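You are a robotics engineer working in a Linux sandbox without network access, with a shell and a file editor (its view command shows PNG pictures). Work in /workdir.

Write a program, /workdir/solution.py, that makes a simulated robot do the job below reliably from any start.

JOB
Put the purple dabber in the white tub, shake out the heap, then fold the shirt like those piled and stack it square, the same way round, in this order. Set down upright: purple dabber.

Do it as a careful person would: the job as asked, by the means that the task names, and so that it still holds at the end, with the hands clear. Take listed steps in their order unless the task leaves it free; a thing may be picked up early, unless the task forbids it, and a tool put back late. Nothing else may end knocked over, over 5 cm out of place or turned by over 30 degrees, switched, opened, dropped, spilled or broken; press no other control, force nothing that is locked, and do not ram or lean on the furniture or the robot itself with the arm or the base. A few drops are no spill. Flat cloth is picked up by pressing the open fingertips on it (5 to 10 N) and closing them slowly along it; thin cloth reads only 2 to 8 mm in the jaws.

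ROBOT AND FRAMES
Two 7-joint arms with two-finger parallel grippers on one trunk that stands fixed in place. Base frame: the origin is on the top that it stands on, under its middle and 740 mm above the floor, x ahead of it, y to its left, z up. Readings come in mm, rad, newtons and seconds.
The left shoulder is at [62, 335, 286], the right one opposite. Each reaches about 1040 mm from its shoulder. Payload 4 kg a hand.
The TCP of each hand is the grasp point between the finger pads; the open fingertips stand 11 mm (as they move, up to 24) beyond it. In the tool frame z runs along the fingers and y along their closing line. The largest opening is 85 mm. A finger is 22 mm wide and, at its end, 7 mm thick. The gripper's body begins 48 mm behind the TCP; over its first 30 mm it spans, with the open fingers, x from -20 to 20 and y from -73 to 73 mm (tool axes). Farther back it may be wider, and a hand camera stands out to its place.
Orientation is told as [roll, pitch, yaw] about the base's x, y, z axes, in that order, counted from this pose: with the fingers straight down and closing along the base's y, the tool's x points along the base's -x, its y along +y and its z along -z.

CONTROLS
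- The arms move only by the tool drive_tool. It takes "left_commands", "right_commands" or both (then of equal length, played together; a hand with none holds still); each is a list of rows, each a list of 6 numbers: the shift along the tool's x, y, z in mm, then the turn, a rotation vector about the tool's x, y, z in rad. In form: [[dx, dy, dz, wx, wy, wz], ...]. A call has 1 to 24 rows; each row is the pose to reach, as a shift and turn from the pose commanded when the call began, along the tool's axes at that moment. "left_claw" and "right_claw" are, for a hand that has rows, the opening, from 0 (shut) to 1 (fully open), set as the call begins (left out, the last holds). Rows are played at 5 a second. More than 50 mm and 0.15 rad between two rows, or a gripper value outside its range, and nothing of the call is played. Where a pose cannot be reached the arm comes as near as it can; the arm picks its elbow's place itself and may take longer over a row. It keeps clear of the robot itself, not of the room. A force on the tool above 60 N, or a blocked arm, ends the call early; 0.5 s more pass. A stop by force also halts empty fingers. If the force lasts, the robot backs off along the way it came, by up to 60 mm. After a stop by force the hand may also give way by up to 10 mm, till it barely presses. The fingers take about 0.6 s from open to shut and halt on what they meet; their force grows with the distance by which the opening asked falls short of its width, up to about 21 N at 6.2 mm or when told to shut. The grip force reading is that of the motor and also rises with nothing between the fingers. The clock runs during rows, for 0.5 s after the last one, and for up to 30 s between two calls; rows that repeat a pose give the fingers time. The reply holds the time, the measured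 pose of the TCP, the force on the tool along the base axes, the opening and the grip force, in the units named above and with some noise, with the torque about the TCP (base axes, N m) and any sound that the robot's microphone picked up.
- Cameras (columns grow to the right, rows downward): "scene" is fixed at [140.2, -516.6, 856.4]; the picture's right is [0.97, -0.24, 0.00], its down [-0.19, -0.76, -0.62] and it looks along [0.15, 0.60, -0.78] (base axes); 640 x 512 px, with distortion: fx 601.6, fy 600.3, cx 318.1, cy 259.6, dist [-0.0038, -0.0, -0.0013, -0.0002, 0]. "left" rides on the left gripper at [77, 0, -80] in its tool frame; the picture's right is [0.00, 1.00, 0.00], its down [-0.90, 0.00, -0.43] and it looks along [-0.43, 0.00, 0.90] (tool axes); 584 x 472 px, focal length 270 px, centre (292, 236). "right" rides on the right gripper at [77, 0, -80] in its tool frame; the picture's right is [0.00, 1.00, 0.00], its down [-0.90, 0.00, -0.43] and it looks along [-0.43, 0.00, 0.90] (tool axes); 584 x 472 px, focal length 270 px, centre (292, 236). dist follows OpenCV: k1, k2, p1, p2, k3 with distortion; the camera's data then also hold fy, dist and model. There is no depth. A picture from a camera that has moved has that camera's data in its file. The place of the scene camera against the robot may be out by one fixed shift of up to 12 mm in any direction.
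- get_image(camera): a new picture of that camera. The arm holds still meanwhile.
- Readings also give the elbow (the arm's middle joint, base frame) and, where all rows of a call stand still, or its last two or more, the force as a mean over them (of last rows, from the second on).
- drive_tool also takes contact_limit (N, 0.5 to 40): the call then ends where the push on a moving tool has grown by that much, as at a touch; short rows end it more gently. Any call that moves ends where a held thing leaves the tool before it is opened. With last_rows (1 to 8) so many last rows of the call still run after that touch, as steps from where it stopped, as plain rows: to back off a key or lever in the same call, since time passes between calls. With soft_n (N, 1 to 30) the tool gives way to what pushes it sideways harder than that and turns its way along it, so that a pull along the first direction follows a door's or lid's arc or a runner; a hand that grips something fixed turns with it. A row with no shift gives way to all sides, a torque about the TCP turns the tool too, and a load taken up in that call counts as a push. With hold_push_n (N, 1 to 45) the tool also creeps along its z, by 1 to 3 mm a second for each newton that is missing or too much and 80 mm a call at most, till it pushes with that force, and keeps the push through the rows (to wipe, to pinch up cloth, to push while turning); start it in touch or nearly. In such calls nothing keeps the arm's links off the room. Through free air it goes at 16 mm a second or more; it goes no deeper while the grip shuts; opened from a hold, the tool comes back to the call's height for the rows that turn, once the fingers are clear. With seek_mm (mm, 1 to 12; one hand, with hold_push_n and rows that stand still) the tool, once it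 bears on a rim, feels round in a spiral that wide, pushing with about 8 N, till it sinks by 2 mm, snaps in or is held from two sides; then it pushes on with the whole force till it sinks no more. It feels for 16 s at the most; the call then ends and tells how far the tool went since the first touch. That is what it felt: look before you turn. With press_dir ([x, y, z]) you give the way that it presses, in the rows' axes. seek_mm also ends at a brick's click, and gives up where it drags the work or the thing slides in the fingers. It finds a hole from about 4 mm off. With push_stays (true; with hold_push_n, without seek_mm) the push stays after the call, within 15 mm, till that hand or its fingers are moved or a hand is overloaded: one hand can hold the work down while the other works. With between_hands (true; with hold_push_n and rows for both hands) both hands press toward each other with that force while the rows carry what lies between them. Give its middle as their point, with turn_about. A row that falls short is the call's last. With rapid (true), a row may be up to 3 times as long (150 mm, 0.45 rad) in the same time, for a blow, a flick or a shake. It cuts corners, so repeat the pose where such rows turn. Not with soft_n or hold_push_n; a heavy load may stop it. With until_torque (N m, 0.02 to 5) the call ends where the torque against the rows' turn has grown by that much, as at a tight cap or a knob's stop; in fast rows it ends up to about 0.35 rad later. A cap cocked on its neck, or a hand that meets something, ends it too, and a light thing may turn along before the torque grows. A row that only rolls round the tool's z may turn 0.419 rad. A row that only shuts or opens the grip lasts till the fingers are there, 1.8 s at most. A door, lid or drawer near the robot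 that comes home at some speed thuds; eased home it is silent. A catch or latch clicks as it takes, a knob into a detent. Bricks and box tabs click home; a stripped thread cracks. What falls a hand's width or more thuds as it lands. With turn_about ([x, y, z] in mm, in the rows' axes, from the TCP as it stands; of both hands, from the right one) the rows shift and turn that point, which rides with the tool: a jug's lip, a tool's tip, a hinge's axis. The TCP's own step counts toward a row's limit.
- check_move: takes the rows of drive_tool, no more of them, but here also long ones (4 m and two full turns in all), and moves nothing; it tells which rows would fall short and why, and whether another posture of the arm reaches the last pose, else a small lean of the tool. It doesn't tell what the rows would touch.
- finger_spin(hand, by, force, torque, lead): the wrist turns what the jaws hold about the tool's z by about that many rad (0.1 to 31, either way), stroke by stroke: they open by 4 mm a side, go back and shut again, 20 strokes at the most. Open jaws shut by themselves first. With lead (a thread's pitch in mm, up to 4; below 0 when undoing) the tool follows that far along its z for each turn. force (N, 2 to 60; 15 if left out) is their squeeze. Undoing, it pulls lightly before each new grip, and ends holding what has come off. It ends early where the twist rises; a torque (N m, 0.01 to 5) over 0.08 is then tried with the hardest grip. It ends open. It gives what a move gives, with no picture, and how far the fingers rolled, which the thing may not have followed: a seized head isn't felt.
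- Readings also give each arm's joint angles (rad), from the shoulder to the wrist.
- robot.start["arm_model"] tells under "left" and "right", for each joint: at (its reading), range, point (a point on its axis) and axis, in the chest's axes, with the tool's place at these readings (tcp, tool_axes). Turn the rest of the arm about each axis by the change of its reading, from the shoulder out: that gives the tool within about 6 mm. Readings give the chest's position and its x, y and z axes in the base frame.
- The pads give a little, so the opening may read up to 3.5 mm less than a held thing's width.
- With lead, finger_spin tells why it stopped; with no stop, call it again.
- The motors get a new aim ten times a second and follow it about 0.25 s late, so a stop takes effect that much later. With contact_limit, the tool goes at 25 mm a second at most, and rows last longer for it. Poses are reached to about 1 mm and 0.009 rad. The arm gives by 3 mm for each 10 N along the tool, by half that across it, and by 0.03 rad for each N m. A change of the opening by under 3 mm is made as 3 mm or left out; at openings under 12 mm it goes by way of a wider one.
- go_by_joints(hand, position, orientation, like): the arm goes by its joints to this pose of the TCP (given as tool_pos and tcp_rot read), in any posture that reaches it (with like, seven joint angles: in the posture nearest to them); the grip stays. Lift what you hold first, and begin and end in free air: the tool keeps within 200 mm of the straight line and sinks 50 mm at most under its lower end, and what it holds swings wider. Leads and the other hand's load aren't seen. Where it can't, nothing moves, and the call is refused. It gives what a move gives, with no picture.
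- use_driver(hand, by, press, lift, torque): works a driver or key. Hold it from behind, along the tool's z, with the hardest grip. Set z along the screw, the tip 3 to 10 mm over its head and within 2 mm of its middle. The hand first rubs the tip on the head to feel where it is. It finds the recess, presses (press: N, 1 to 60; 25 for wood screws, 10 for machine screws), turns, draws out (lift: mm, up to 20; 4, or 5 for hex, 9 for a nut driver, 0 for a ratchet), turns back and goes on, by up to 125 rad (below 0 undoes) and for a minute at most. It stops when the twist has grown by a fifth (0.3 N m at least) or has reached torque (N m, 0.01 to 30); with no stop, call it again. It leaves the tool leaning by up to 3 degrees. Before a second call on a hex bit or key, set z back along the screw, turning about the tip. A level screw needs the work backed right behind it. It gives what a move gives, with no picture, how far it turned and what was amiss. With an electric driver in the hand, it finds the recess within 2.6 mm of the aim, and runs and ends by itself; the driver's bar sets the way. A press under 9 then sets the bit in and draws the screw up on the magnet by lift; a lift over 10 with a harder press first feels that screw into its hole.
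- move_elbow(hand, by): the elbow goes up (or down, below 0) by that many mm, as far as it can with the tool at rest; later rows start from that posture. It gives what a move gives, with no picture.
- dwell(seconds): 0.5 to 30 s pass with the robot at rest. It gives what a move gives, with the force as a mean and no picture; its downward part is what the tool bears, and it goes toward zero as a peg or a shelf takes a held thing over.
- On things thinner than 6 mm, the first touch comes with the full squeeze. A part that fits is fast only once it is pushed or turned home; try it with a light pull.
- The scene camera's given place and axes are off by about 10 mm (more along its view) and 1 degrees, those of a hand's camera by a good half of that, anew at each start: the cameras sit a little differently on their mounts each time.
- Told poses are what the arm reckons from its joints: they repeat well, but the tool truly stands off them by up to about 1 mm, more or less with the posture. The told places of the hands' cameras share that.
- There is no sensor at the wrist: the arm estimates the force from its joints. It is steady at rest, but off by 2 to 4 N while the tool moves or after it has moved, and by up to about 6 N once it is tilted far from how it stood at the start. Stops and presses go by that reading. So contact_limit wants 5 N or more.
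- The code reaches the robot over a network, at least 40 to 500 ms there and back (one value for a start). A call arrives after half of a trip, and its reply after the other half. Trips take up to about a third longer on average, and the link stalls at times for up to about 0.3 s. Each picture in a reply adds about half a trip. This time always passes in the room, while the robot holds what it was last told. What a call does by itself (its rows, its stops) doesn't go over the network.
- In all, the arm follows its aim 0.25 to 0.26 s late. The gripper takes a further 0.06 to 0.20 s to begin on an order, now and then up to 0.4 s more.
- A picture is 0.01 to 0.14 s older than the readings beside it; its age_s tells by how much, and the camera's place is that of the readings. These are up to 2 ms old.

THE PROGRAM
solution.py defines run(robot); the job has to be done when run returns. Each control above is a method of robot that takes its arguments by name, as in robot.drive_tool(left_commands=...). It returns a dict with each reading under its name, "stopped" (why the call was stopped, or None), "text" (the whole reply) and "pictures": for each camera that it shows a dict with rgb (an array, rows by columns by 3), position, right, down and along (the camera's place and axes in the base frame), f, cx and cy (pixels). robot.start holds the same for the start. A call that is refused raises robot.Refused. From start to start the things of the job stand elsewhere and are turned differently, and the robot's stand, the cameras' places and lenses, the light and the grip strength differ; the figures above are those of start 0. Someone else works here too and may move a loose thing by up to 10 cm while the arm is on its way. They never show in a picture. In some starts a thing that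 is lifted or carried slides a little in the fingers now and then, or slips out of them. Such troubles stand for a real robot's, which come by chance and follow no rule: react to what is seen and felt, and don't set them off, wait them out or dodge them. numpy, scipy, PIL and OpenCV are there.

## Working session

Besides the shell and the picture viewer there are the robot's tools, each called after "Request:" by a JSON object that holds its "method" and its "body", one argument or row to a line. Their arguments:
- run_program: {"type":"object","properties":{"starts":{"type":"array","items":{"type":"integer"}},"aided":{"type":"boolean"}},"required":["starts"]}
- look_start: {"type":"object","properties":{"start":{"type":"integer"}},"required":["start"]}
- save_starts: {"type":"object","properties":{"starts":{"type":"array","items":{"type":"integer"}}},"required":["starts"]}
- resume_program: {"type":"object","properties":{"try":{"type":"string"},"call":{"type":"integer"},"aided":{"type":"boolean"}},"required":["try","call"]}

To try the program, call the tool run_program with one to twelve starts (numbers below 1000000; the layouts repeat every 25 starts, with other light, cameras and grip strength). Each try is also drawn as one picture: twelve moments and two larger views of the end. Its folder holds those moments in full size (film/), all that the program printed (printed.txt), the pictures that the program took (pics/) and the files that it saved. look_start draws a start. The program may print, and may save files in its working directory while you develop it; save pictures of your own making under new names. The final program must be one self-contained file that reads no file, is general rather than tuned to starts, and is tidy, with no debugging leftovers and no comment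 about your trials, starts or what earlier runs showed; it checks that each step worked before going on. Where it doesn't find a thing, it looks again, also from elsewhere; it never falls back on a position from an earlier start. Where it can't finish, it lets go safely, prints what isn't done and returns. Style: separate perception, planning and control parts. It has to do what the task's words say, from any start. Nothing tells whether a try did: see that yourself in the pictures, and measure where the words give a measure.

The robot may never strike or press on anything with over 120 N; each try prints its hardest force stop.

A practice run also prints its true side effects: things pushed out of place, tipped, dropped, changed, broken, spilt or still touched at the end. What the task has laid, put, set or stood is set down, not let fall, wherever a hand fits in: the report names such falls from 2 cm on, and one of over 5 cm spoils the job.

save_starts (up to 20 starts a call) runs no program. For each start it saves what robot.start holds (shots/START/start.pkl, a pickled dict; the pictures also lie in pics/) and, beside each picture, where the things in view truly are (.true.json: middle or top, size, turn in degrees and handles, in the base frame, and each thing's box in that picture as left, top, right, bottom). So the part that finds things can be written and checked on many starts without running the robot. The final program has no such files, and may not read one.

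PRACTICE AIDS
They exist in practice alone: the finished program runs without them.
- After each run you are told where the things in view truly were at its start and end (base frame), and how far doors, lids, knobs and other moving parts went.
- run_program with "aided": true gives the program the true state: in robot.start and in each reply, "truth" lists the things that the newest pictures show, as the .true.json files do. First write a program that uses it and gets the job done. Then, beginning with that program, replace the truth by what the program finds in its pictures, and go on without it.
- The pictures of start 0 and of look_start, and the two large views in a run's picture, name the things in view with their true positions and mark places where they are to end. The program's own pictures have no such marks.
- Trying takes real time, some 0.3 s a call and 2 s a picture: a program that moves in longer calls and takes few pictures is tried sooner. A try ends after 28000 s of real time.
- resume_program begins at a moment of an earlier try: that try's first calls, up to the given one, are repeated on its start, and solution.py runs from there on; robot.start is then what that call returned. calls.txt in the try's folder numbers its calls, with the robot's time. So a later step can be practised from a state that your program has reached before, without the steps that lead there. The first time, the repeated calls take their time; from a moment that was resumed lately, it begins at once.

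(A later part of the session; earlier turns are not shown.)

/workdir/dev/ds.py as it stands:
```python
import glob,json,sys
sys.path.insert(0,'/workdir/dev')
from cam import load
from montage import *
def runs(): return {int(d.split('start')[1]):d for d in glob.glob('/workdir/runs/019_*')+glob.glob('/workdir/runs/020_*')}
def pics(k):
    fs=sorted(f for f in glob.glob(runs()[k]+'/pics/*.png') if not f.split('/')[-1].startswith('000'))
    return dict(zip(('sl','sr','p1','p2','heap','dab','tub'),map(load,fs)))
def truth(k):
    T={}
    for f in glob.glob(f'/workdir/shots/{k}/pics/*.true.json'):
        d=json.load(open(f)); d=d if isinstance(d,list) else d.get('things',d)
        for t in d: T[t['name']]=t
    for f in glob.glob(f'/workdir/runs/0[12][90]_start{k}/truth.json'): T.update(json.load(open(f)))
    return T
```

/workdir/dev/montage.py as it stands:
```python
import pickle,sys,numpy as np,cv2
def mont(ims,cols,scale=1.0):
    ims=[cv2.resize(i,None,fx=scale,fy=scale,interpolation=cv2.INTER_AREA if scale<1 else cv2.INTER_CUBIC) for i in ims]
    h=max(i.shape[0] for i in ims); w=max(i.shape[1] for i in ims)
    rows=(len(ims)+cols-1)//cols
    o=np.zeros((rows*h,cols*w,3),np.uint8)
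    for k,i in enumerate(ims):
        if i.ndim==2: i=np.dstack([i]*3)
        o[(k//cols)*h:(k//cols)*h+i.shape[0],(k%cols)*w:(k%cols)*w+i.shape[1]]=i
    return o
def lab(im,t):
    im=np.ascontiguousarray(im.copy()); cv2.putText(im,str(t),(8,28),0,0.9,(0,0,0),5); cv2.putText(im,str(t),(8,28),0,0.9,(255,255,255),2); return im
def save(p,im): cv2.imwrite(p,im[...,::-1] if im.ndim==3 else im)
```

```bash
cd /workdir; sed -n '/^def run/,$p' runs/024_start0/solution.py | head -60; grep -n 'def fold_under' -A22 runs/024_start0/solution.py | head -40; cat runs/024_start0/log.txt | tail -22 | cut -c1-200; head -5 runs/026_start5/calls.txt; sed -n '60,66p' runs/026_start5/calls.txt; wc -l runs/026_start5/calls.txt; ls runs/026_start5/pics/*.png | xargs -n1 basename | tr '\n' ' '
```

```text
def run(robot):
    rig = Rig(robot)
    pile = Frame(vec(300, 433), 17)
    o = find_shirt(rig.look(vec(345, 20), 540, (0,)), 3)
    a, b, misfit = find_hem(o); log(a, b, misfit)
    frame = align(o, Frame((a.place + b.place) / 2, bearing(b.place - a.place) + 90), 230); report(o, frame)
    fold_under(rig, o, frame, 1, 180)
    o = find_shirt(rig.look(frame.world((220, -40)), 420, (-90, 90)), 4)
    frame = align(o, frame, 380, (0, 1), -90); report(o, frame)
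    fold_under(rig, o, frame, -1, 172)
    o = find_shirt(rig.look(frame.world((220, 0)), 340, (-90, 90)), 6)
    frame = align(o, frame, 380); report(o, frame)
    tips = frame.local(o.points)[:, 0].max(); s = tips - 238
    r, l = (v[0] for v in o.sides(frame, np.array([s])))
    a, b = (Pinch(frame.world((s, t)), frame.heading) for t in (r + 18, l - 18))
    start = bar_between(a, b); m, facing, span = start[:2], start[3], start[4] + 2
    out = unit(facing)
    up = [bar(m - 10 * out, 25, facing, span), bar(m - 200 * out, 215, facing, span), bar(m - 215 * out, 310, facing, span)]
    down = [bar(pile.world((112 + d, 0)), 46 + z, pile.heading, span, l) for d, z, l in ((-240, 265, 0), (-240, 228, 0), (-120, 125, 12), (-40, 50, 28), (0, 20, 30))]
    hold, st, cost = plan_hold(rig.now, a, b, up + down, rig.blocks); log('hold', hold, st, cost)
    rig.pinch(st, 38, 0.5)
    rig.carry(hold, [start] + up, step=35)
    rig.picture('left'); rig.picture('right'); robot.get_image(camera='scene')
    rig.carry(hold, [up[-1], bar(pile.world((-60, -150)), 320, pile.heading, span)] + down[:1])
    rig.carry(hold, down, step=30)
    rig.let_go(47)
    o = find_shirt(rig.look(pile.origin, 300), 60); report(o, Frame(pile.world((115, 0)), pile.heading + 180))
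    robot.get_image(camera='scene')


# ---- development logging ----
import time, json, builtins, traceback
np.set_printoptions(precision=0, suppress=True, linewidth=200)
_LOG = open('log.txt', 'w'); _T = time.time(); _C = time.process_time()
def log(*a):
    _LOG.write(' '.join(map(str, a)) + '\n'); _LOG.flush()
class _Spy:
    def __init__(s, robot): s.r = robot; s.Refused = robot.Refused; s.n = 0; s.start = robot.start
    def __getattr__(s, name):
        def call(**kw):
            s.n += 1
            rep = getattr(s.r, name)(**kw)
            who = '<'.join(f.name for f in traceback.extract_stack()[-2:-6:-1] if f.name not in ('drive', 'call'))
            if 'left_tool_pos' in rep:
                g = lambda v: ' '.join(f'{x:.0f}' for x in v)
                extra = [l for l in rep['text'].split('\n') if not l.startswith(('left_', 'right_', 'chest', 'clock', 'left joints', 'right joints'))]
                log(f"#{s.n} {who} t={rep['clock']} ({time.time()-_T:.0f}s cpu {time.process_time()-_C:.0f}) " + ' '.join(
                    f"{h[0].upper()}({g(rep[h+'_tool_pos'])}) w{rep[h+'_grip_width']} F({g(rep[h+'_force'])}) j3={rep[h+'_joint angles'][2]:.1f}" for h in HANDS), rep['stopped'] or '', extra or '')
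            else:
                log(f"#{s.n} {who} {name} {kw}")
                for t in rep.get('truth') or []:
                    if t.get('name', '').startswith('yellow'): log('   truth', {k: v for k, v in t.items() if k not in ('name', 'box')}.__repr__().replace('.0', ''))
            return rep
        return call
_run = run
def run(robot):
    spy = _Spy(robot)
    if 'left_tool_pos' not in robot.start: spy.start = spy.dwell(seconds=0.5)
    try: _run(spy)
    except Exception: log(traceback.format_exc()); builtins.print(traceback.format_exc()[-400:])
777:def fold_under(rig, o, frame, side, height):
778-    t = side * 92
779-    near, far = (v[0] for v in o.ends(frame, [t]))
780-    hem, sh = (Pinch(frame.world((a, t)), frame.heading + 90) for a in (near + 24, far - 22))
781-    a, b = (hem, sh)[::side]
782-    start = bar_between(a, b); m, facing, span = start[:2], start[3], start[4] + 3
783-    out = unit(facing)
784-    top = bar(m - out * (height - 12), height, facing, span)
785-    down = [bar(m + out * d, z, facing, span, l) for d, z, l in ((-110, 115, 5), (-30, 45, 20), (14, 14, 25))]
786-    hold, st, cost = plan_hold(rig.now, a, b, [top] + down, rig.blocks); log('hold', hold, st, cost)
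787-    rig.pinch(st, 36, -0.5)
788-    rig.carry(hold, [start, bar(m - 10 * out, 25, facing, span), top], step=35)
789-    rig.carry(hold, [top] + down, step=30)
790-    rig.let_go(40)
791-
792-def run(robot):
793-    rig = Rig(robot)
794-    pile = Frame(vec(300, 433), 17)
795-    o = find_shirt(rig.look(vec(345, 20), 540, (0,)), 3)
796-    a, b, misfit = find_hem(o); log(a, b, misfit)
797-    frame = align(o, Frame((a.place + b.place) / 2, bearing(b.place - a.place) + 90), 230); report(o, frame)
798-    fold_under(rig, o, frame, 1, 180)
799-    o = find_shirt(rig.look(frame.world((220, -40)), 420, (-90, 90)), 4)
#21 travel<pinch<run t=131.2 (278s cpu 2) L(380 97 113) w37.7 F(0 -1 0) j3=-0.4 R(377 -59 112) w38.4 F(-2 1 1) j3=0.4  
#22 pinch<run<run t=133.2 (286s cpu 2) L(380 97 26) w37.9 F(-1 -1 8) j3=-0.3 R(379 -58 26) w37.7 F(-2 1 12) j3=0.3  
#23 set_jaws<pinch<run t=138.8 (333s cpu 2) L(381 96 27) w6.4 F(0 0 9) j3=-0.3 R(379 -57 28) w6.9 F(-2 1 14) j3=0.3  
#24 carry<run<run t=142.5 (361s cpu 2) L(165 100 335) w4.3 F(-1 -1 -0) j3=-0.5 R(162 -59 335) w5.2 F(-2 2 0) j3=0.4  
#25 picture<run<run<<module> get_image {'camera': 'left'}
   truth {'centre': [165, 15, 219], 'corners': [[204, -79, 120], [203, 117, 138], [121, 121, 133], [123, -81, 135]], 'top_z': 330, 'own_corners': [[182, 73, 133], [182, -50, 118], [178, 33, 172], [167
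#26 picture<run<run<<module> get_image {'camera': 'right'}
   truth {'centre': [161, 15, 219], 'corners': [[197, 117, 137], [113, 123, 135], [115, -80, 137], [198, -79, 118]], 'top_z': 330, 'own_corners': [[175, 74, 132], [176, -50, 117], [170, 33, 171], [157
#27 run<run<<module><_run_code get_image {'camera': 'scene'}
   truth {'centre': [164, 15, 219], 'corners': [[202, -79, 119], [201, 117, 137], [119, 122, 133], [121, -81, 135]], 'top_z': 330, 'own_corners': [[180, 74, 133], [180, -50, 118], [175, 33, 171], [164
#28 carry<run<run t=147.2 (412s cpu 2) L(154 469 336) w4.3 F(-1 -1 -0) j3=0.6 R(197 316 337) w4.8 F(-3 1 2) j3=0.4  
#29 carry<run<run t=151.4 (460s cpu 2) L(394 544 88) w4.1 F(-1 0 1) j3=0.7 R(428 381 89) w4.8 F(-4 1 1) j3=0.2  
#30 set_jaws<let_go<run t=152.7 (469s cpu 2) L(394 544 88) w46.8 F(-1 0 1) j3=0.7 R(428 381 89) w46.8 F(-4 1 1) j3=0.2  
#31 let_go<run<run t=154.5 (477s cpu 2) L(393 544 157) w46.8 F(1 1 0) j3=0.8 R(429 382 159) w46.8 F(-3 -2 1) j3=0.2  
#32 travel<look<run t=158.4 (480s cpu 2) L(256 505 210) w84.8 F(0 1 0) j3=1.0 R(397 50 225) w85.3 F(-2 1 2) j3=0.4  
#33 picture<look<run<run get_image {'camera': 'left'}
   truth {'centre': [323, 434, 61], 'corners': [[438, 367, 55], [389, 559, 70], [196, 513, 58], [242, 312, 56]], 'top_z': 85, 'own_corners': [[238, 483, 54], [281, 345, 53], [283, 428, 57], [247, 433,
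frame Frame(origin=array([410., 467.]), heading=197) area 42273 cut True roof None
   sides [-100.  -98. -101. -105. -110. -113. -109.  -29.  -26.  -26.  -26.  -26.  -26.  -26.  -26.] [ 68.  75.  82.  89.  96. 103. 108.  84.  80.  80.  80.  80.  80.  80.  80.]
   ends [-13. -14. -16. -16. -15. -14. -13. -13. -12. -13. -14.  31.  95.] [198. 202. 206. 211. 220. 219. 207. 202. 200. 201. 209. 221. 214.]
#34 run<run<<module><_run_code get_image {'camera': 'scene'}
   truth {'centre': [323, 434, 61], 'corners': [[438, 367, 55], [389, 559, 70], [196, 513, 58], [242, 312, 56]], 'top_z': 85, 'own_corners': [[238, 483, 54], [281, 345, 53], [283, 428, 57], [247, 433,
1 8.1 s go_by_joints
2 16.1 s go_by_joints
3 16.2 s get_image
4 16.5 s get_image
5 19.8 s drive_tool
60 133.8 s drive_tool
61 139.3 s drive_tool
62 144.4 s drive_tool
63 145.6 s drive_tool
64 147.3 s drive_tool
65 150.3 s drive_tool
66 150.3 s get_image
91 runs/026_start5/calls.txt
000_left.png 000_right.png 000_scene.png 005_left.png 006_right.png 008_right.png 012_right.png 015_right.png 021_right.png 027_right.png 031_left.png 052_left.png 075_left.png 087_left.png 098_left.png 100_right.png 109_scene.png 117_left.png 
```

```bash
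cd /workdir; for r in 012 013 014 015 016 017 018; do echo "--- $r"; sed -n '/^def run/,$p' runs/${r}_start0/solution.py | head -14 | cut -c1-170; done
```

```text
--- 012
def run(robot):
    g=Rig(robot)
    g.go(left=(A(300,130,250),tool(45,0)),right=(A(300,-100,250),tool(-45,0)),claw={'left':.5,'right':.5})
    yl,yr=86,-52
    Rl,Rr=tool(90,-14),tool(-90,-14)
    pinch(g,w=40,h=0,left=(A(205,yl,0),Rl),right=(A(198,yr,0),Rr))
    g.pic('left'); g.pic('right')
    def both(pts,tilt=-14,**k): return g.go(left=[(tip(A(x,yl,0),tool(90,tilt),z,0),tool(90,tilt)) for x,z in pts],right=[(tip(A(x,yr,0),tool(-90,tilt),z,0),tool(-90,tilt
    if both([(225,110),(300,240),(400,350),(460,410)],tag='lift',hold=2)['stopped']: return
    g.pic('scene'); g.pic('left'); g.pic('right')
    both([(470,375),(440,320),(350,230),(290,175),(330,140),(400,90),(430,30)],tag='lay',step=35)
    g.pic('scene')
    g.go(left=(tip(A(443,yl,0),Rl,28,30),None),right=(tip(A(443,yr,0),Rr,28,30),None),claw={'left':.4,'right':.4},tag='open')
    both([(490,22),(510,120)],tag='wipe')
--- 013
def run(robot):
    g=Rig(robot)
    Rl,Rr=tool(-15,0),tool(15,0); yl,yr=160,-128
    Rl=ease('left',tip(A(205,yl,0),Rl,0,40),Rl); Rr=ease('right',tip(A(205,yr,0),Rr,0,40),Rr)
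    pinch(g,w=30,h=0,left=(A(203,yl,0),Rl),right=(A(202,yr,0),Rr))
    def both(pts,**k): return g.go(left=[(tip(A(x,yl-d,0),Rl,z,0),Rl) for x,z,d in pts],right=[(tip(A(x,yr+d,0),Rr,z,0),Rr) for x,z,d in pts],**k)
    if both([(225,90,15),(290,190,15)],tag='lift')['stopped']: return
    g.pic('scene'); g.pic('left'); g.pic('right')
    both([(290,130,15),(290,220,15),(290,130,15),(290,220,15),(290,190,15),(290,190,15)],step=140,rstep=.4,kw={'rapid':True},tag='shake')
    g.pic('scene'); g.pic('left'); g.pic('right')
    both([(240,120,15),(205,60,40),(190,10,65)],tag='lay',step=35)
    g.pic('left'); g.pic('right')
    both([(170,8,12)],tag='spread',step=20)
    letgo(g,w=45); look(g); g.pic('scene')
--- 014
def run(robot):
    g=Rig(robot)
    g.go(left=(A(450,130,200),tool(45,0)),right=(A(450,-100,200),tool(-45,0)),claw={'left':.5,'right':.5})
    yl,yr=90,-52
    Rl,Rr=tool(90,-14),tool(-90,-14)
    pinch(g,w=36,h=0,left=(A(535,yl,0),Rl),right=(A(535,yr,0),Rr))
    def both(pts,**k):
        f=lambda R,y:[(tip(A(x,y,0),lean(R,(0,1,0),t),z,0),lean(R,(0,1,0),t)) for x,z,t in pts]
        return g.go(left=f(Rl,yl),right=f(Rr,yr),**k)
    ts=np.linspace(0,np.pi,9)[1:]
    pts=[(535+(200-535)*(1-np.cos(t))/2,125*np.sin(t)+30*(1-np.cos(t))/2,25*(1-np.cos(t))/2) for t in ts]
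    both(pts,tag='half')
    g.pic('left')
    g.go(claw={'left':.45,'right':.45},left=(None,None),right=(None,None),tag='open')
--- 015
def run(robot):
    g=Rig(robot)
    g.go(left=(A(350,130,200),tool(60,0)),right=(A(350,-120,200),tool(-60,0)),claw={'left':.5,'right':.5})
    yl,yr=88,-60
    Rl,Rr=tool(90,-14),tool(-90,-14)
    t0=10
    pinch(g,w=40,h=3,left=(A(332,yl,0),lean(Rl,(0,1,0),t0)),right=(A(332,yr,0),lean(Rr,(0,1,0),t0)))
    g.pic('left')
    def both(pts,**k):
        f=lambda R,y:[(tip(A(x,y,0),lean(R,(0,1,0),t),z,0),lean(R,(0,1,0),t)) for x,z,t in pts]
        return g.go(left=f(Rl,yl),right=f(Rr,yr),**k)
    if both([(320,80,10),(270,170,10),(230,225,5),(260,270,0),(440,270,0)],tag='lift',hold=2)['stopped']: return
    g.pic('scene'); g.pic('left'); g.pic('right')
    both([(470,215,0),(430,190,10),(340,130,20),(280,65,30),(250,20,30)],tag='lay',step=35)
--- 016
def run(robot):
    g=Rig(robot)
    Rl,Rr=tool(-10,0),tool(10,0); yl,yr=150,-112
    Rl=ease('left',tip(A(228,yl,0),Rl,0,40),Rl); Rr=ease('right',tip(A(228,yr,0),Rr,0,40),Rr)
    pinch(g,w=30,h=0,left=(A(228,yl,0),Rl),right=(A(228,yr,0),Rr))
    def both(pts,**k): return g.go(left=[(tip(A(x,yl-d,0),Rl,z,0),Rl) for x,z,d in pts],right=[(tip(A(x,yr+d,0),Rr,z,0),Rr) for x,z,d in pts],**k)
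    if both([(235,60,-8),(255,125,-8)],tag='lift')['stopped']: return
    g.pic('scene')
    both([(250,95,-8),(240,50,15),(232,15,45),(228,8,50)],tag='lay',step=25)
    letgo(g,w=40); look(g,(380,20,330)); g.pic('scene')
--- 017
def run(robot):
    g=Rig(robot)
    Rl,Rr=tool(-10,0),tool(25,0)
    pl,pr=A(240,178,0),A(255,-135,0)
    Rl=ease('left',tip(pl,Rl,0,40),Rl); Rr=ease('right',tip(pr,Rr,0,40),Rr)
    pinch(g,w=44,h=0,left=(pl,Rl),right=(pr,Rr))
    def both(pts,**k): return g.go(left=[(tip(A(x,13+d,0),Rl,z,0),Rl) for x,z,d in pts],right=[(tip(A(x,13-d,0),Rr,z,0),Rr) for x,z,d in pts],**k)
    for d in (175,195,205,215):
        both([(245,15,d)],tag=f'pull {d}',step=15,hold=2); g.pic('scene')
        if g.last['right_force'][1]-g.last['left_force'][1]>12: break
    both([(245,4,d-8)],tag='slack')
    letgo(g,w=50); look(g,(380,20,330)); g.pic('scene')
--- 018
def run(robot):
    g=Rig(robot)
    stereo(g,318,15,20)
    g.go(left=(A(300,250,280),tool(0,10)))
    stereo(g,330,433,46)
```

```bash
cd /workdir/dev; for r in 009 010 011; do echo "--- $r"; sed -n '/^def run/,$p' ../runs/${r}_start0/solution.py | head -16 | cut -c1-200; done; cat ../runs/015_start0/log.txt ../runs/015_start0/printed.txt 2>/dev/null | cut -c1-200 | head -30; python3 - <<'E'
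import glob,os
from montage import *
ims=[]
for r in ('010','011','012','013','014','015'):
    fs=[f for f in sorted(glob.glob(f'/workdir/runs/{r}_start0/pics/*.png')) if not os.path.basename(f).startswith('000')]
    sel=[f for f in fs if 'scene' in f][-3:]; h=[f for f in fs if 'scene' not in f][-1:]
    for f in sel+h:
        im=cv2.imread(f)[...,::-1]; im=cv2.resize(im[:472,:584] if 'scene' not in f else im[60:400,120:540],(420,340))
        ims.append(lab(im,r+':'+os.path.basename(f)[:-4]))
save('/workdir/viz/s.png',mont(ims,5,0.9))
E
```

```text
--- 009
def run(robot):
    g=Rig(robot)
    pl,pr=A(255,208,0),A(245,-160,0); Rl,Rr=tool(-10,0),tool(10,0)
    Rl=ease('left',tip(pl,Rl,0,40),Rl); Rr=ease('right',tip(pr,Rr,0,40),Rr)
    pinch(g,w=40,h=1,left=(pl,Rl),right=(pr,Rr))
    g.go(left=[(tip(pl+[0,15,0],Rl,50,0),None),(tip(pl+[0,45,0],Rl,45,0),None)],right=[(tip(pr+[0,-15,0],Rr,50,0),None),(tip(pr+[0,-55,0],Rr,45,0),None)],step=25,tag='pull')
    g.pic('scene'); g.pic('left'); g.pic('right')
    g.go(left=[(tip(pl+[0,55,0],Rl,10,0),None)],right=[(tip(pr+[0,-65,0],Rr,10,0),None)],step=25,tag='pull')
    letgo(g); look(g); g.pic('scene')
--- 010
def run(robot):
    g=Rig(robot)
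    R=epinch(g,right=((240,-147),(0,1),tool(0,0)),left=((532,-119),(0,1),tool(0,0)))
    g.go(right=arc((240,-147),(240,-11),R['right'],50,12),left=arc((532,-119),(532,-29),R['left'],35,8),tag='fold')
    g.pic('left'); g.pic('right')
    letgo(g,w=55,up=100); look(g)
    R=epinch(g,left=((250,198),(0,-1),tool(0,0)),right=((528,156),(0,-1),tool(0,0)))
    g.go(left=arc((250,198),(250,14),R['left'],65,12),right=arc((528,156),(528,64),R['right'],35,8),tag='fold')
    g.pic('left'); g.pic('right')
    letgo(g,w=55,up=100); look(g); g.pic('scene')
--- 011
def run(robot):
    g=Rig(robot)
    g.go(left=(A(300,130,250),tool(45,0)),right=(A(300,-100,250),tool(-45,0)),claw={'left':.5,'right':.5})
    yl,yr=86,-52
    Rl,Rr=tool(90,-14),tool(-90,-14)
    R=epinch(g,left=((192,yl),(1,0),Rl),right=((188,yr),(1,0),Rr))
    g.pic('left'); g.pic('right')
    def both(pts,tilt=-14,**k): return g.go(left=[(tip(A(x,yl,0),tool(90,tilt),z,0),tool(90,tilt)) for x,z in pts],right=[(tip(A(x,yr,0),tool(-90,tilt),z,0),tool(-90,tilt)) for x,z in pts],**k)
    both([(215,110),(290,240),(400,350),(460,410)],tag='lift',hold=2)
    g.pic('scene'); g.pic('left'); g.pic('right')
    both([(470,385),(440,330),(350,240),(290,185),(330,150),(400,100),(445,35)],tag='lay',step=35)
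    g.pic('scene')
    g.go(left=(tip(A(458,yl,0),Rl,33,30),None),right=(tip(A(458,yr,0),Rr,33,30),None),claw={'left':.4,'right':.4},tag='open')
    both([(500,26),(520,120)],tag='wipe')
    g.go(left=(A(380,150,300),tool(30,0)),right=(A(380,-200,300),tool(-30,0)))
    look(g,(380,20,300)); g.pic('scene')
[] t=126.4 (2s) L(349.5 129.6 199.6) w42.4 F(-0.2 -0.4 1.9) R(349.9 -120.2 200.2) w42.8 F(-2.3 0.8 1.6) 
[down] t=128.7 (8s) L(336.1 92.8 28.1) w40.0 F(1.0 0.6 7.2) R(335.4 -65.6 28.5) w40.5 F(-0.6 2.1 6.3) 
[close] t=130.8 (31s) L(335.1 92.8 30.8) w9.7 F(-1.4 2.0 13.0) R(335.8 -65.8 30.6) w9.2 F(-2.8 1.3 10.4) 
   truth {'centre': [271, 15, 12], 'corners': [[336, -81, 4], [338, 115, 17], [175, 116, 23], [188, -78, 14]], 'top_z': 52, 'own_corners': [[193, 95, 30], [216, -27, 41], [295, -44, 15], [289, 5, 11]]
[lift] t=135.2 (144s) L(439.5 93.8 296.0) w7.1 F(-2.3 -3.5 -0.1) R(439.5 -65.5 295.9) w8.0 F(-2.7 3.0 0.6) 
   truth {'centre': [439, 16, 202], 'corners': [[448, 111, 263], [411, 108, 99], [408, -66, 89], [448, -77, 204]], 'top_z': 300, 'own_corners': [[442, 88, 74], [445, -34, 84], [428, -42, 228], [448, -
   truth {'centre': [433, 16, 202], 'corners': [[455, -69, 250], [443, 117, 283], [397, 110, 103], [384, -70, 95]], 'top_z': 300, 'own_corners': [[423, 87, 74], [416, -35, 83], [424, -42, 228], [442, 
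   truth {'centre': [434, 15, 202], 'corners': [[455, -69, 250], [443, 117, 282], [398, 109, 102], [389, -69, 93]], 'top_z': 300, 'own_corners': [[425, 87, 73], [422, -35, 83], [425, -42, 228], [443, 
[lay] t=139.1 (206s) L(261.6 93.5 46.4) w7.1 F(-0.2 0.0 2.8) R(261.0 -67.1 46.7) w8.0 F(-3.6 -0.3 2.6) 
   truth {'centre': [296, 16, 17], 'corners': [[396, -59, 22], [413, 115, 7], [235, 113, 11], [239, -80, 17]], 'top_z': 51, 'own_corners': [[409, 97, 9], [378, -35, 4], [269, -43, 7], [281, -6, 15]], 
   truth {'centre': [296, 16, 17], 'corners': [[396, -59, 22], [413, 115, 7], [235, 113, 11], [239, -80, 17]], 'top_z': 51, 'own_corners': [[409, 97, 9], [378, -35, 4], [269, -43, 7], [281, -6, 15]], 
[open] t=140.9 (229s) L(261.4 93.3 46.4) w47.2 F(-1.4 0.8 1.9) R(260.8 -66.9 46.3) w46.8 F(-2.6 -0.6 4.4) 
[up] t=142.6 (238s) L(234.0 93.5 155.9) w47.2 F(1.1 0.5 1.2) R(233.7 -66.1 156.8) w46.8 F(-2.0 1.3 1.5) 
[] t=146.4 (241s) L(339.9 19.7 259.9) w85.3 F(-0.7 -0.2 1.4) R(380.1 -299.0 281.0) w46.8 F(-3.9 2.6 2.7) 
   truth {'centre': [295, 15, 15], 'corners': [[399, -60, 16], [419, 112, 5], [221, 110, 31], [215, -83, 22]], 'top_z': 42, 'own_corners': [[417, 93, 8], [379, -36, 1], [275, -43, 9], [284, -5, 17]], 
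   truth {'centre': [295, 15, 15], 'corners': [[399, -60, 16], [419, 112, 5], [221, 110, 31], [215, -83, 22]], 'top_z': 42, 'own_corners': [[417, 93, 8], [379, -36, 1], [275, -43, 9], [284, -5, 17]], 
```

View /workdir/viz/s.png

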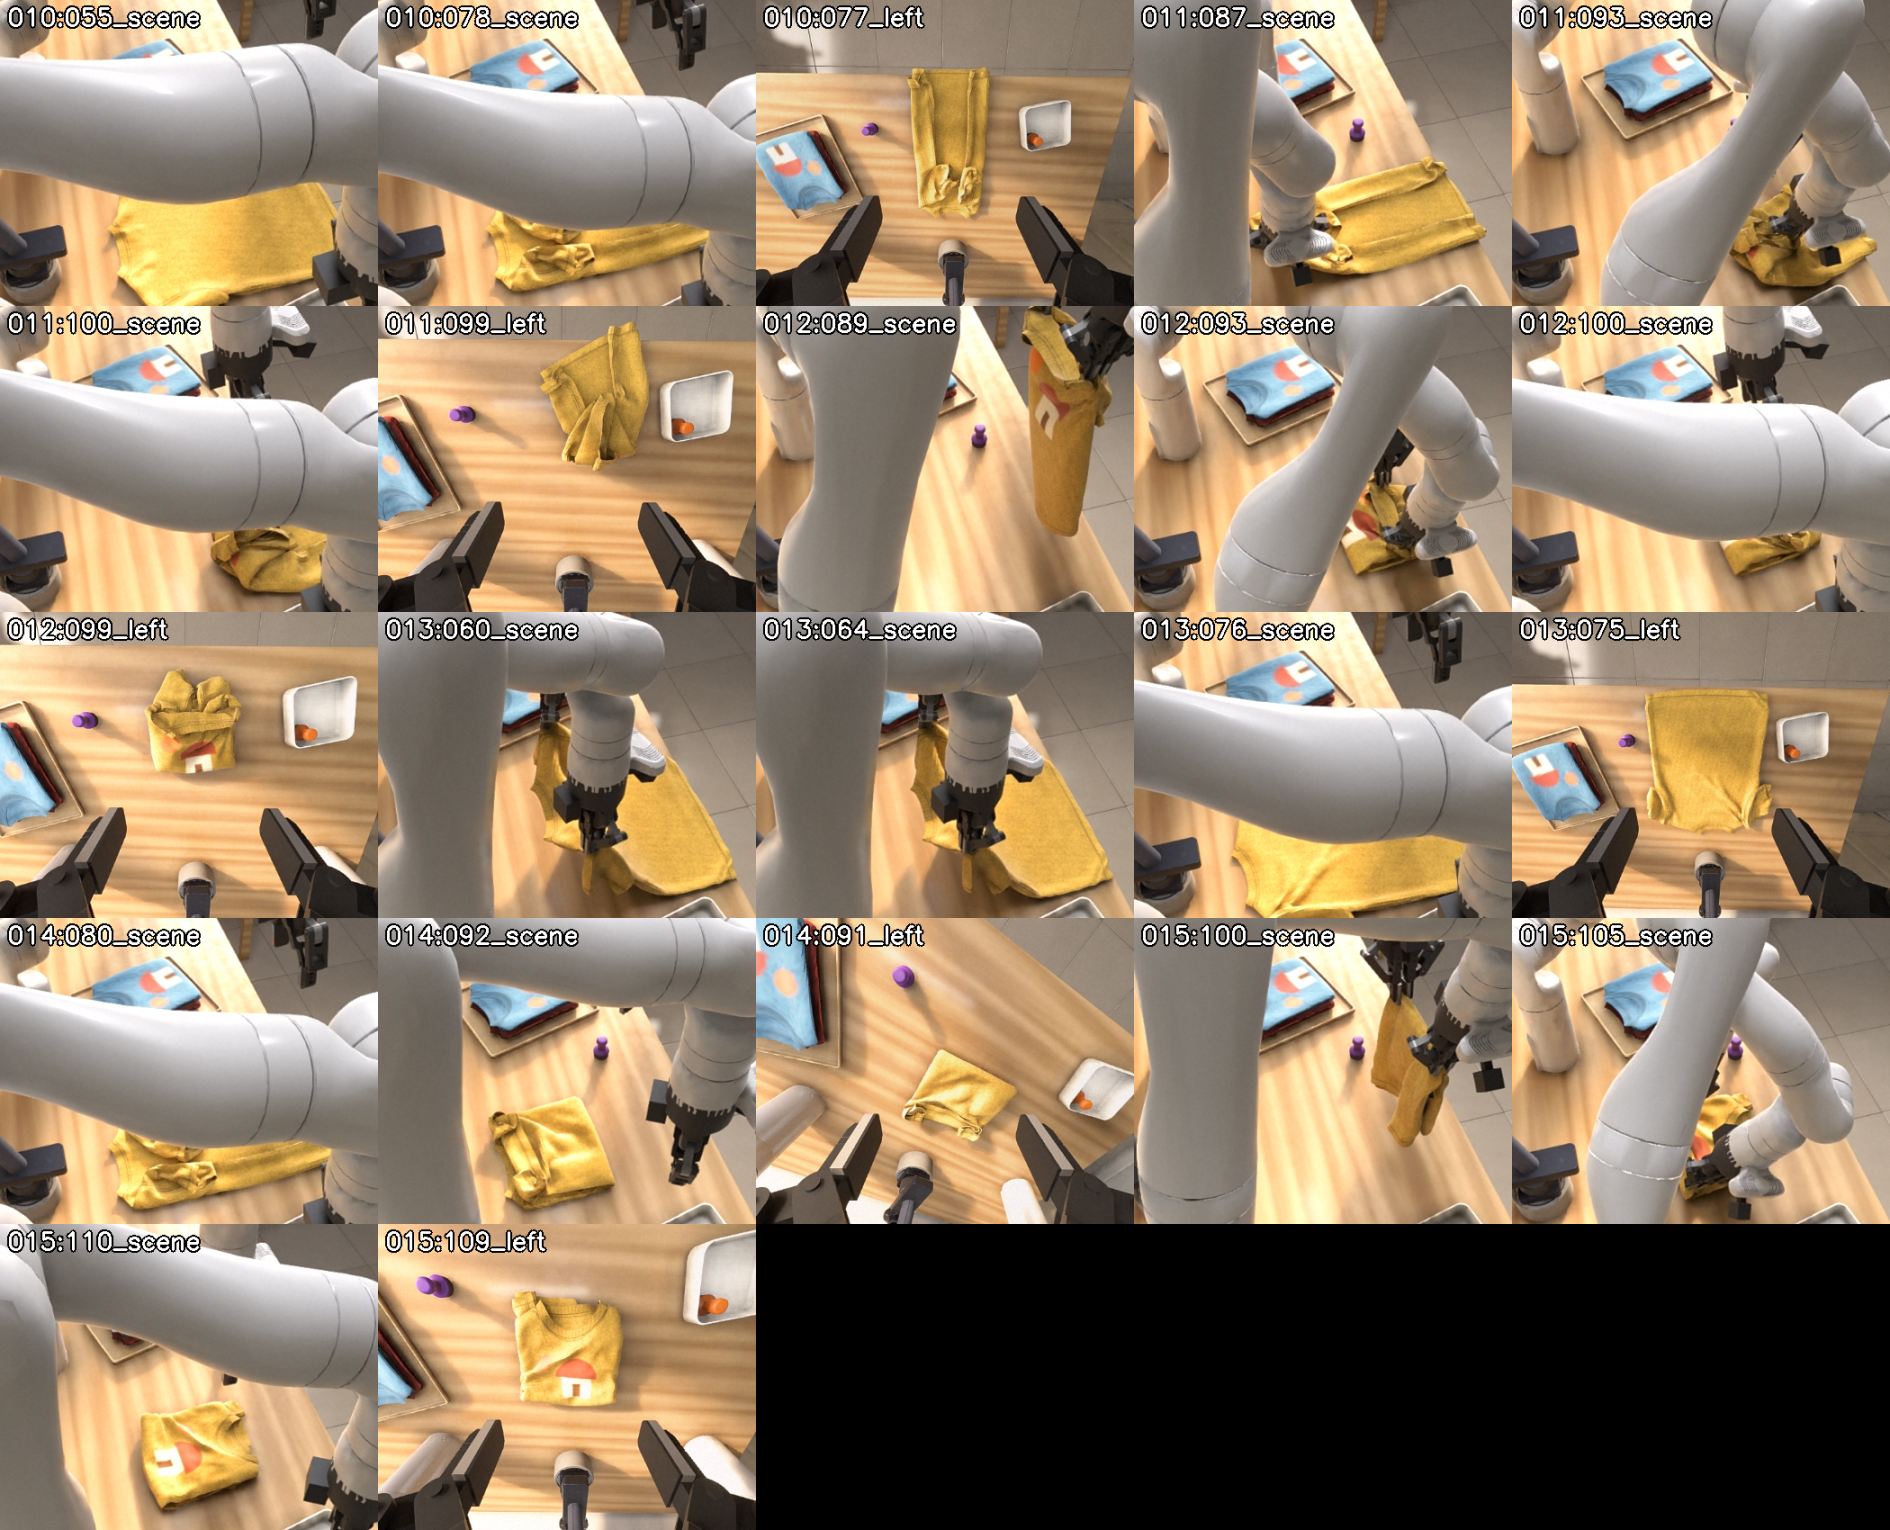

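```bash
cd /workdir/dev; ls ../runs/024_start0/pics/*.png | xargs -n1 basename | tr '\n' ' '; tail -22 ../runs/024_start0/calls.txt | tr '\n' ';'; grep -n '^#1[0-9] \|^#2[0-3] ' ../runs/024_start0/log.txt | cut -c1-120; python3 - <<'E'
import glob,os
from montage import *
fs=[f for f in sorted(glob.glob(f'/workdir/runs/024_start0/pics/*.png'))][-6:]
ims=[lab(cv2.resize(cv2.imread(f)[...,::-1],(640,512)),os.path.basename(f)[:-4]) for f in fs]
save('/workdir/viz/s.png',mont(ims,3,0.9))
E
```

```text
055_scene.png 057_left.png 069_left.png 082_left.png 089_left.png 090_right.png 091_scene.png 098_left.png 099_scene.png 52 104.7 s drive_tool;53 110.4 s drive_tool;54 113.7 s drive_tool;55 116.2 s drive_tool;56 117.5 s drive_tool;57 120.4 s drive_tool;58 125.4 s drive_tool;59 125.5 s get_image;60 131.2 s drive_tool;61 133.2 s drive_tool;62 138.8 s drive_tool;63 142.5 s drive_tool;64 142.6 s get_image;65 142.9 s get_image;66 143.2 s get_image;67 147.2 s drive_tool;68 151.4 s drive_tool;69 152.7 s drive_tool;70 154.5 s drive_tool;71 158.4 s drive_tool;72 158.6 s get_image;73 159.1 s get_image;17:#10 travel<look<run t=96.7 (119s cpu 1) L(341 155 328) w84.8 F(-1 -1 -2) j3=0.4 R(398 -315 224) w85.3 F(-1 1 1) j3=0.
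18:#11 picture<look<run<run get_image {'camera': 'left'}
25:#12 travel<pinch<fold_under t=103.5 (128s cpu 1) L(550 86 112) w36.0 F(0 0 1) j3=0.6 R(197 101 113) w36.4 F(-2 1 1) j
26:#13 pinch<fold_under<run t=104.7 (132s cpu 1) L(551 85 25) w36.4 F(-2 1 7) j3=0.6 R(196 101 25) w36.4 F(-1 2 6) j3=0.
27:#14 set_jaws<pinch<fold_under t=110.4 (179s cpu 1) L(552 85 26) w5.2 F(0 1 10) j3=0.5 R(197 102 26) w5.2 F(-2 2 8) j3
28:#15 carry<fold_under<run t=113.7 (227s cpu 1) L(545 -74 196) w4.3 F(-2 2 1) j3=0.6 R(188 -60 198) w3.2 F(-3 1 0) j3=0
29:#16 carry<fold_under<run t=116.2 (255s cpu 1) L(551 110 36) w4.3 F(-0 -1 0) j3=0.2 R(197 124 38) w3.2 F(-3 1 1) j3=0.
30:#17 set_jaws<let_go<fold_under t=117.5 (264s cpu 1) L(552 110 36) w40.5 F(-0 -1 0) j3=0.2 R(197 124 38) w40.5 F(-3 1 
31:#18 let_go<fold_under<run t=120.4 (267s cpu 1) L(551 110 106) w40.5 F(0 1 2) j3=-0.1 R(197 123 107) w40.5 F(-4 1 2) j
32:#19 travel<look<run t=125.4 (272s cpu 1) L(357 87 249) w85.3 F(2 2 -1) j3=-0.5 R(398 -379 223) w85.3 F(-4 3 2) j3=0.4
33:#20 picture<look<run<run get_image {'camera': 'left'}
40:#21 travel<pinch<run t=131.2 (278s cpu 2) L(380 97 113) w37.7 F(0 -1 0) j3=-0.4 R(377 -59 112) w38.4 F(-2 1 1) j3=0.4
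41:#22 pinch<run<run t=133.2 (286s cpu 2) L(380 97 26) w37.9 F(-1 -1 8) j3=-0.3 R(379 -58 26) w37.7 F(-2 1 12) j3=0.3  
42:#23 set_jaws<pinch<run t=138.8 (333s cpu 2) L(381 96 27) w6.4 F(0 0 9) j3=-0.3 R(379 -57 28) w6.9 F(-2 1 14) j3=0.3  
```

View /workdir/viz/s.png

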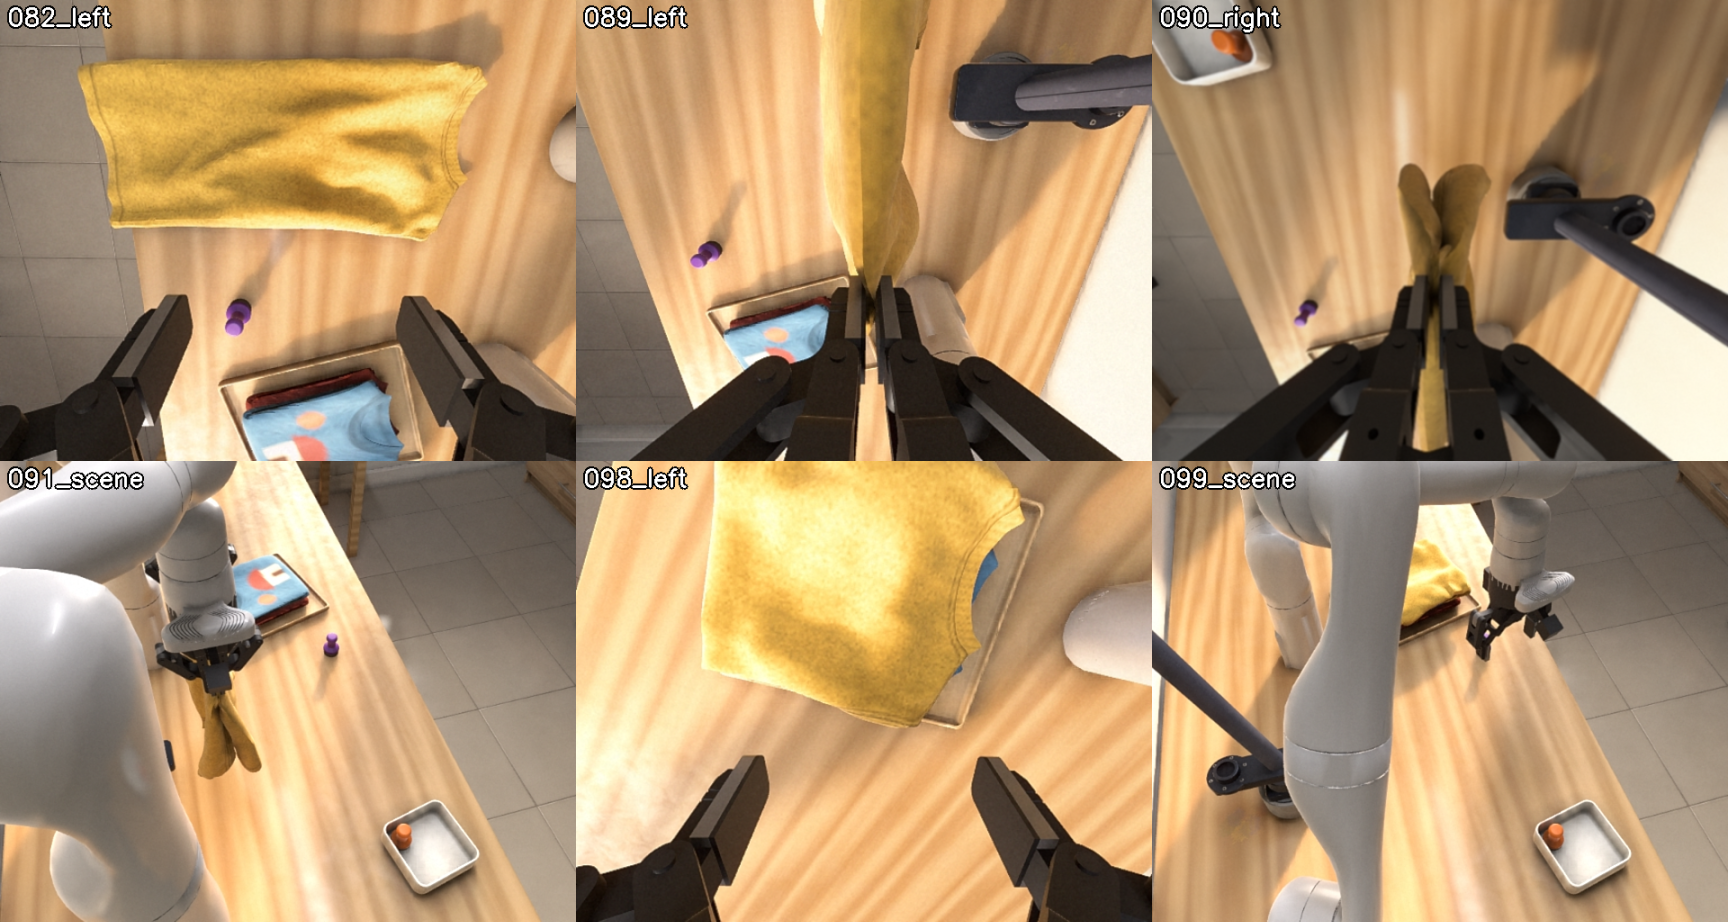

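```bash
cd /workdir; grep -n 'get_image' runs/026_start5/log.txt | cut -c1-90; grep '^survey' runs/026_start5/log.txt | cut -c1-900; grep 'find_tub\|camera_shift' runs/026_start5/log.txt | tail -4 | cut -c1-200; cat dev/build.sh dev/sim.py dev/fake.py dev/simall.sh; cat dev/x2.py | head -12
```

```text
3:#3 picture<survey<run<run get_image {'camera': 'left'}
6:#4 picture<survey<run<run get_image {'camera': 'right'}
17:#6 picture<look<locate<see_tub get_image {'camera': 'right'}
23:#9 picture<look<locate<put_dabber_in_tub get_image {'camera': 'right'}
28:#11 picture<move_dabber<put_dabber_in_tub<run get_image {'camera': 'right'}
35:#16 picture<move_dabber<put_dabber_in_tub<run get_image {'camera': 'right'}
42:#21 picture<look<locate<see_tub get_image {'camera': 'right'}
48:#24 picture<look<locate<see_shirt get_image {'camera': 'left'}
67:#40 picture<look<locate<see_shirt get_image {'camera': 'left'}
87:#57 picture<look<locate<see_shirt get_image {'camera': 'left'}
101:#66 picture<look<locate<see_shirt get_image {'camera': 'left'}
114:#75 picture<look<locate<see_pile get_image {'camera': 'left'}
118:#77 picture<look<locate<see_shirt get_image {'camera': 'right'}
129:#84 peek<stack<fold_and_stack<run get_image {'camera': 'scene'}
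137:#91 picture<look<locate<see_shirt get_image {'camera': 'left'}
survey Scene(table=Block(frame=Frame(origin=array([  0., 220.]), heading=0), size=(np.float64(1120.0), np.float64(1344.0)), top=0, cut=False), tub=Block(frame=Frame(origin=array([ 448., -308.]), heading=24), size=(115.0, 115.0), top=40.0, cut=np.False_), other_dabber=None, pile=Block(frame=Frame(origin=array([318., 385.]), heading=-0.1433563232421875), size=(228.3704833984375, 188.7406005859375), top=46.0, cut=False), caution=0.0) Dabber(place=array([435., 227.]), lying=None, cut=False) [ 186. -205.]
  find_tub 0.2s -> None
  find_tub 0.1s -> Block(frame=Frame(origin=([ 448., -308.]), heading=24), size=(115.0, 115.0), top=40.0, cut=np.False_)
  find_tub 0.1s -> Block(frame=Frame(origin=([ 448., -310.]), heading=24), size=(115.0, 115.0), top=40.0, cut=np.False_)
  find_tub 0.2s -> Block(frame=Frame(origin=([ 446., -308.]), heading=24), size=(115.0, 115.0), top=40.0, cut=np.False_)
#!/bin/bash
# build.sh job_file [nolog]
cd /workdir; cat src/a_head.py src/b_see.py src/c_plan.py src/d_act.py $1 > solution.py; [ "$2" = nolog ] || cat dev/log.py >> solution.py
"""Plan every step for every layout from the true places, and report the worst faults along the rows."""
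import sys,os; sys.path.insert(0,'/workdir/dev'); os.makedirs('/tmp/dry',exist_ok=True); os.chdir('/tmp/dry')
from fake import Fake
from ds import truth
exec(open('/workdir/solution.py').read())
print=builtins.print
FRONT={7:515,8:515,9:512,22:512,14:465}; RIGHT={7:-400,8:-400,13:-400,14:-400,22:-400,24:-400,1:-552,11:-552,12:-552,4:-900,10:-752}
NAMES=['arms','cross']+[h+n for h in 'LR' for n in('near','far','bend','roll','body','room','rear')]
def world(k):
    T=truth(k); tp=T.get('folded blue painting shirt',dict(centre=[330,380],yaw=90)); tb=T['white tub']
    r=RIGHT.get(k,-450)
    return Scene(Block(Frame(vec(0,(r+900)/2),0),(2*FRONT.get(k,563),900-r),0),Block(Frame(vec(*tb['centre'][:2]),tb['yaw']),(115,115),40),
            Block(Frame(vec(*T['orange dabber']['centre'][:2]),0),(34,34),54),Block(Frame(vec(*tp['centre'][:2]),tp['yaw']-90),(227,189),46)),T
class Rec(Rig):
    def __init__(s,*a): super().__init__(*a); s.tag=''; s.worst={}; s.lean={}; s.shifts={h:np.zeros(3) for h in HANDS}
    def rows_to(s,st,step):
        rows=super().rows_to(st,step); f=faults(rows,s.scene); e=3*np.log(np.expm1(np.maximum(f,1e-9))).max(0)
        s.worst[s.tag]=np.maximum(s.worst.get(s.tag,-99),e); s.lean[s.tag]=max(s.lean.get(s.tag,0),length(rows[...,4:]).max()); return rows
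    def picture(s,hand): return None
class Shape:
    def __init__(s,pts,roof=None): s.points=np.vstack([np.linspace(a,b,int(length(b-a))+2) for a,b in zip(pts,np.roll(pts,-1,0))]); s.roof=roof; s.place=s.points.mean(0); s.area=0; s.cut=False
    sides=Outline.sides; ends=Outline.ends; block=Outline.block
def shirt_at(frame,w=158): return Shape(frame.world([(0,-w),(425-(w-48)*.4,-w),(425,-48),(425,48),(425-(w-48)*.4,w),(0,w)]))
shows_tub=peek=lambda *a:True
def go(k):
    scene,T=world(k); job=Job(Fake()); job.scene=scene; rig=job.rig=Rec(Fake((400,300,420),(400,-300,420)),scene)
    c=vec(*T['yellow painting shirt']['centre'][:2]); oc=np.array(T['yellow painting shirt']['own_corners'])[:,:2]
    yaw=bearing(oc[3]-oc[2])-136.3+127.4; F=Frame(c,yaw-127.4)
    job.shirt=Shape(F.world([(100,0),(0,100),(-100,0),(0,-100)]))
    out=[]; t0=time.process_time(); last={}
    def look(place,heading,z,d): rig.tag+='_look'; last['p']=place; rig.look(place,z,d,[wrap(heading+t) for t in(0,90,180,270)])
    job.see_shirt=look
    rig.tag='dab'; D=Dabber(vec(*T['purple dabber']['centre'][:2])) if 'purple dabber' in T else None
    if D:
        job.dabber=D; globals()['find_dabber']=lambda v:D
        rig.look(scene.tub.place,40,280,range(-180,180,30)); rig.look(D.place,25,240,range(-180,180,30)); w=rig.widths; rig.widths=lambda:vec(23,23); job.move_dabber(plan_into_tub(rig.now,D,scene)); rig.widths=w
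    rig.tag='heap'; look(c,0,8,340)
    rig.tag='h1'; heading=job.hang_by_corners([Corner(F.world((-74,62)),F.heading+130,90),Corner(F.world((46,-95)),F.heading-75,90)])
    F1=Frame(last['p']-120*unit(heading),heading); out.append(f'lay1 {F1.origin} {heading}')
    job.shirt=shirt_at(F1); rig.tag='h2'
    facing=job.hang_by_hem([Corner(F1.world((0,t)),0,90) for t in(152,-152)]); place=last['p']
    F2=Frame(place-210*unit(facing),facing); out.append(f'flat {F2.origin} {facing}')
    job.shirt=shirt_at(F2)
    rig.tag='f1'; job.fold_under(F2,1); look(place,facing,4,560); rig.tag='f2'; job.fold_under(F2,-1); look(place,facing,4,540)
    job.shirt=shirt_at(F2,90); rig.tag='st'; job.stack(F2)
    print(k,*out,f't={rig.robot.t:.0f} cpu={time.process_time()-t0:.0f}','|',*[f"{t}:"+','.join(f'{NAMES[i]}{e[i]:.0f}' for i in np.flatnonzero(e>7)) for t,e in rig.worst.items() if e.max()>7],'| lean',*[f'{t}{v:.0f}' for t,v in rig.lean.items() if v>42],flush=True)
for k in map(int,sys.argv[1:]):
    try: go(k)
    except Exception: print(k,traceback.format_exc()[-300:]); break
"""A stand-in robot that only integrates the rows, for dry runs of the planner."""
import numpy as np
from scipy.spatial.transform import Rotation as Rot
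R0=np.diag([-1.,1,-1])
class Fake:
    class Refused(Exception): pass
    def __init__(s,L=(440,30,450),R=(380,-330,350)):
        s.p={'left':np.array(L,float),'right':np.array(R,float)}; s.R={h:np.diag([1.,-1,-1]) for h in s.p}; s.w={h:85.3 for h in s.p}; s.t=0; s.start=s.rep()
    def rep(s):
        d={'clock':round(s.t,1),'stopped':None,'text':'clock'}
        for h in s.p: d.update({h+'_tool_pos':s.p[h].tolist(),h+'_tcp_rot':Rot.from_matrix(s.R[h]@R0).as_euler('xyz').tolist(),h+'_grip_width':s.w[h],h+'_force':[0,0,0],h+'_joint angles':[0]*7,h+'_elbow':[0,0,0]})
        return d
    def drive_tool(s,**k):
        f=3 if k.get('rapid') else 1
        for h in s.p:
            rows=np.array(k[h+'_commands']); P=np.vstack([np.zeros(6),rows]); Q=Rot.from_rotvec(P[:,3:])
            assert len(rows)<=24 and np.linalg.norm(np.diff(P[:,:3],axis=0),axis=1).max()<=50*f and (Q[:-1].inv()*Q[1:]).magnitude().max()<=0.15*f,(h,rows)
            s.p[h]=s.p[h]+s.R[h]@rows[-1,:3]; s.R[h]=s.R[h]@Q[-1].as_matrix()
            if h+'_claw' in k: s.w[h]=round(max(3,k[h+'_claw']*85),1)
        s.t+=0.2*len(rows)+0.7; return s.rep()
    def move_elbow(s,hand,by): return s.rep()
    def go_by_joints(s,hand,position,orientation,like):
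        s.p[hand]=np.array(position); s.R[hand]=Rot.from_euler('xyz',orientation).as_matrix()@R0; s.t+=7; return s.rep()
    def get_image(s,camera):
        return {'pictures':{camera:dict(rgb=np.zeros((472,584,3),np.uint8),position=s.p[camera],right=[1,0,0],down=[0,-1,0],along=[0,0,-1],f=270,cx=292,cy=236)}}
cd /workdir; (OMP_NUM_THREADS=1 python3 dev/sim.py 0 1 2 3 4 5 6 7 8 9 10 11 > /tmp/a.txt & OMP_NUM_THREADS=1 python3 dev/sim.py 13 14 15 16 17 18 19 20 21 22 23 24 > /tmp/b.txt; wait; cat /tmp/a.txt /tmp/b.txt | tr -s ' ' | sed 's/\. / /g; s/\.\]/]/g; s/\.0 / /g')


def report(o, frame):
    st = np.arange(10, 450, 30.0)
    log('frame', frame, 'area', round(o.area), 'cut', o.cut, 'roof', None if o.roof is None else frame.local(o.roof))
    log('   sides', *o.sides(frame, st)); log('   ends', *o.ends(frame, np.arange(-90, 91, 15)))

def fold_under(rig, o, frame, side, height):
    t = side * 92
    near, far = (v[0] for v in o.ends(frame, [t]))
    hem, sh = (Pinch(frame.world((a, t)), frame.heading + 90) for a in (near + 24, far - 22))
    a, b = (hem, sh)[::side]
```

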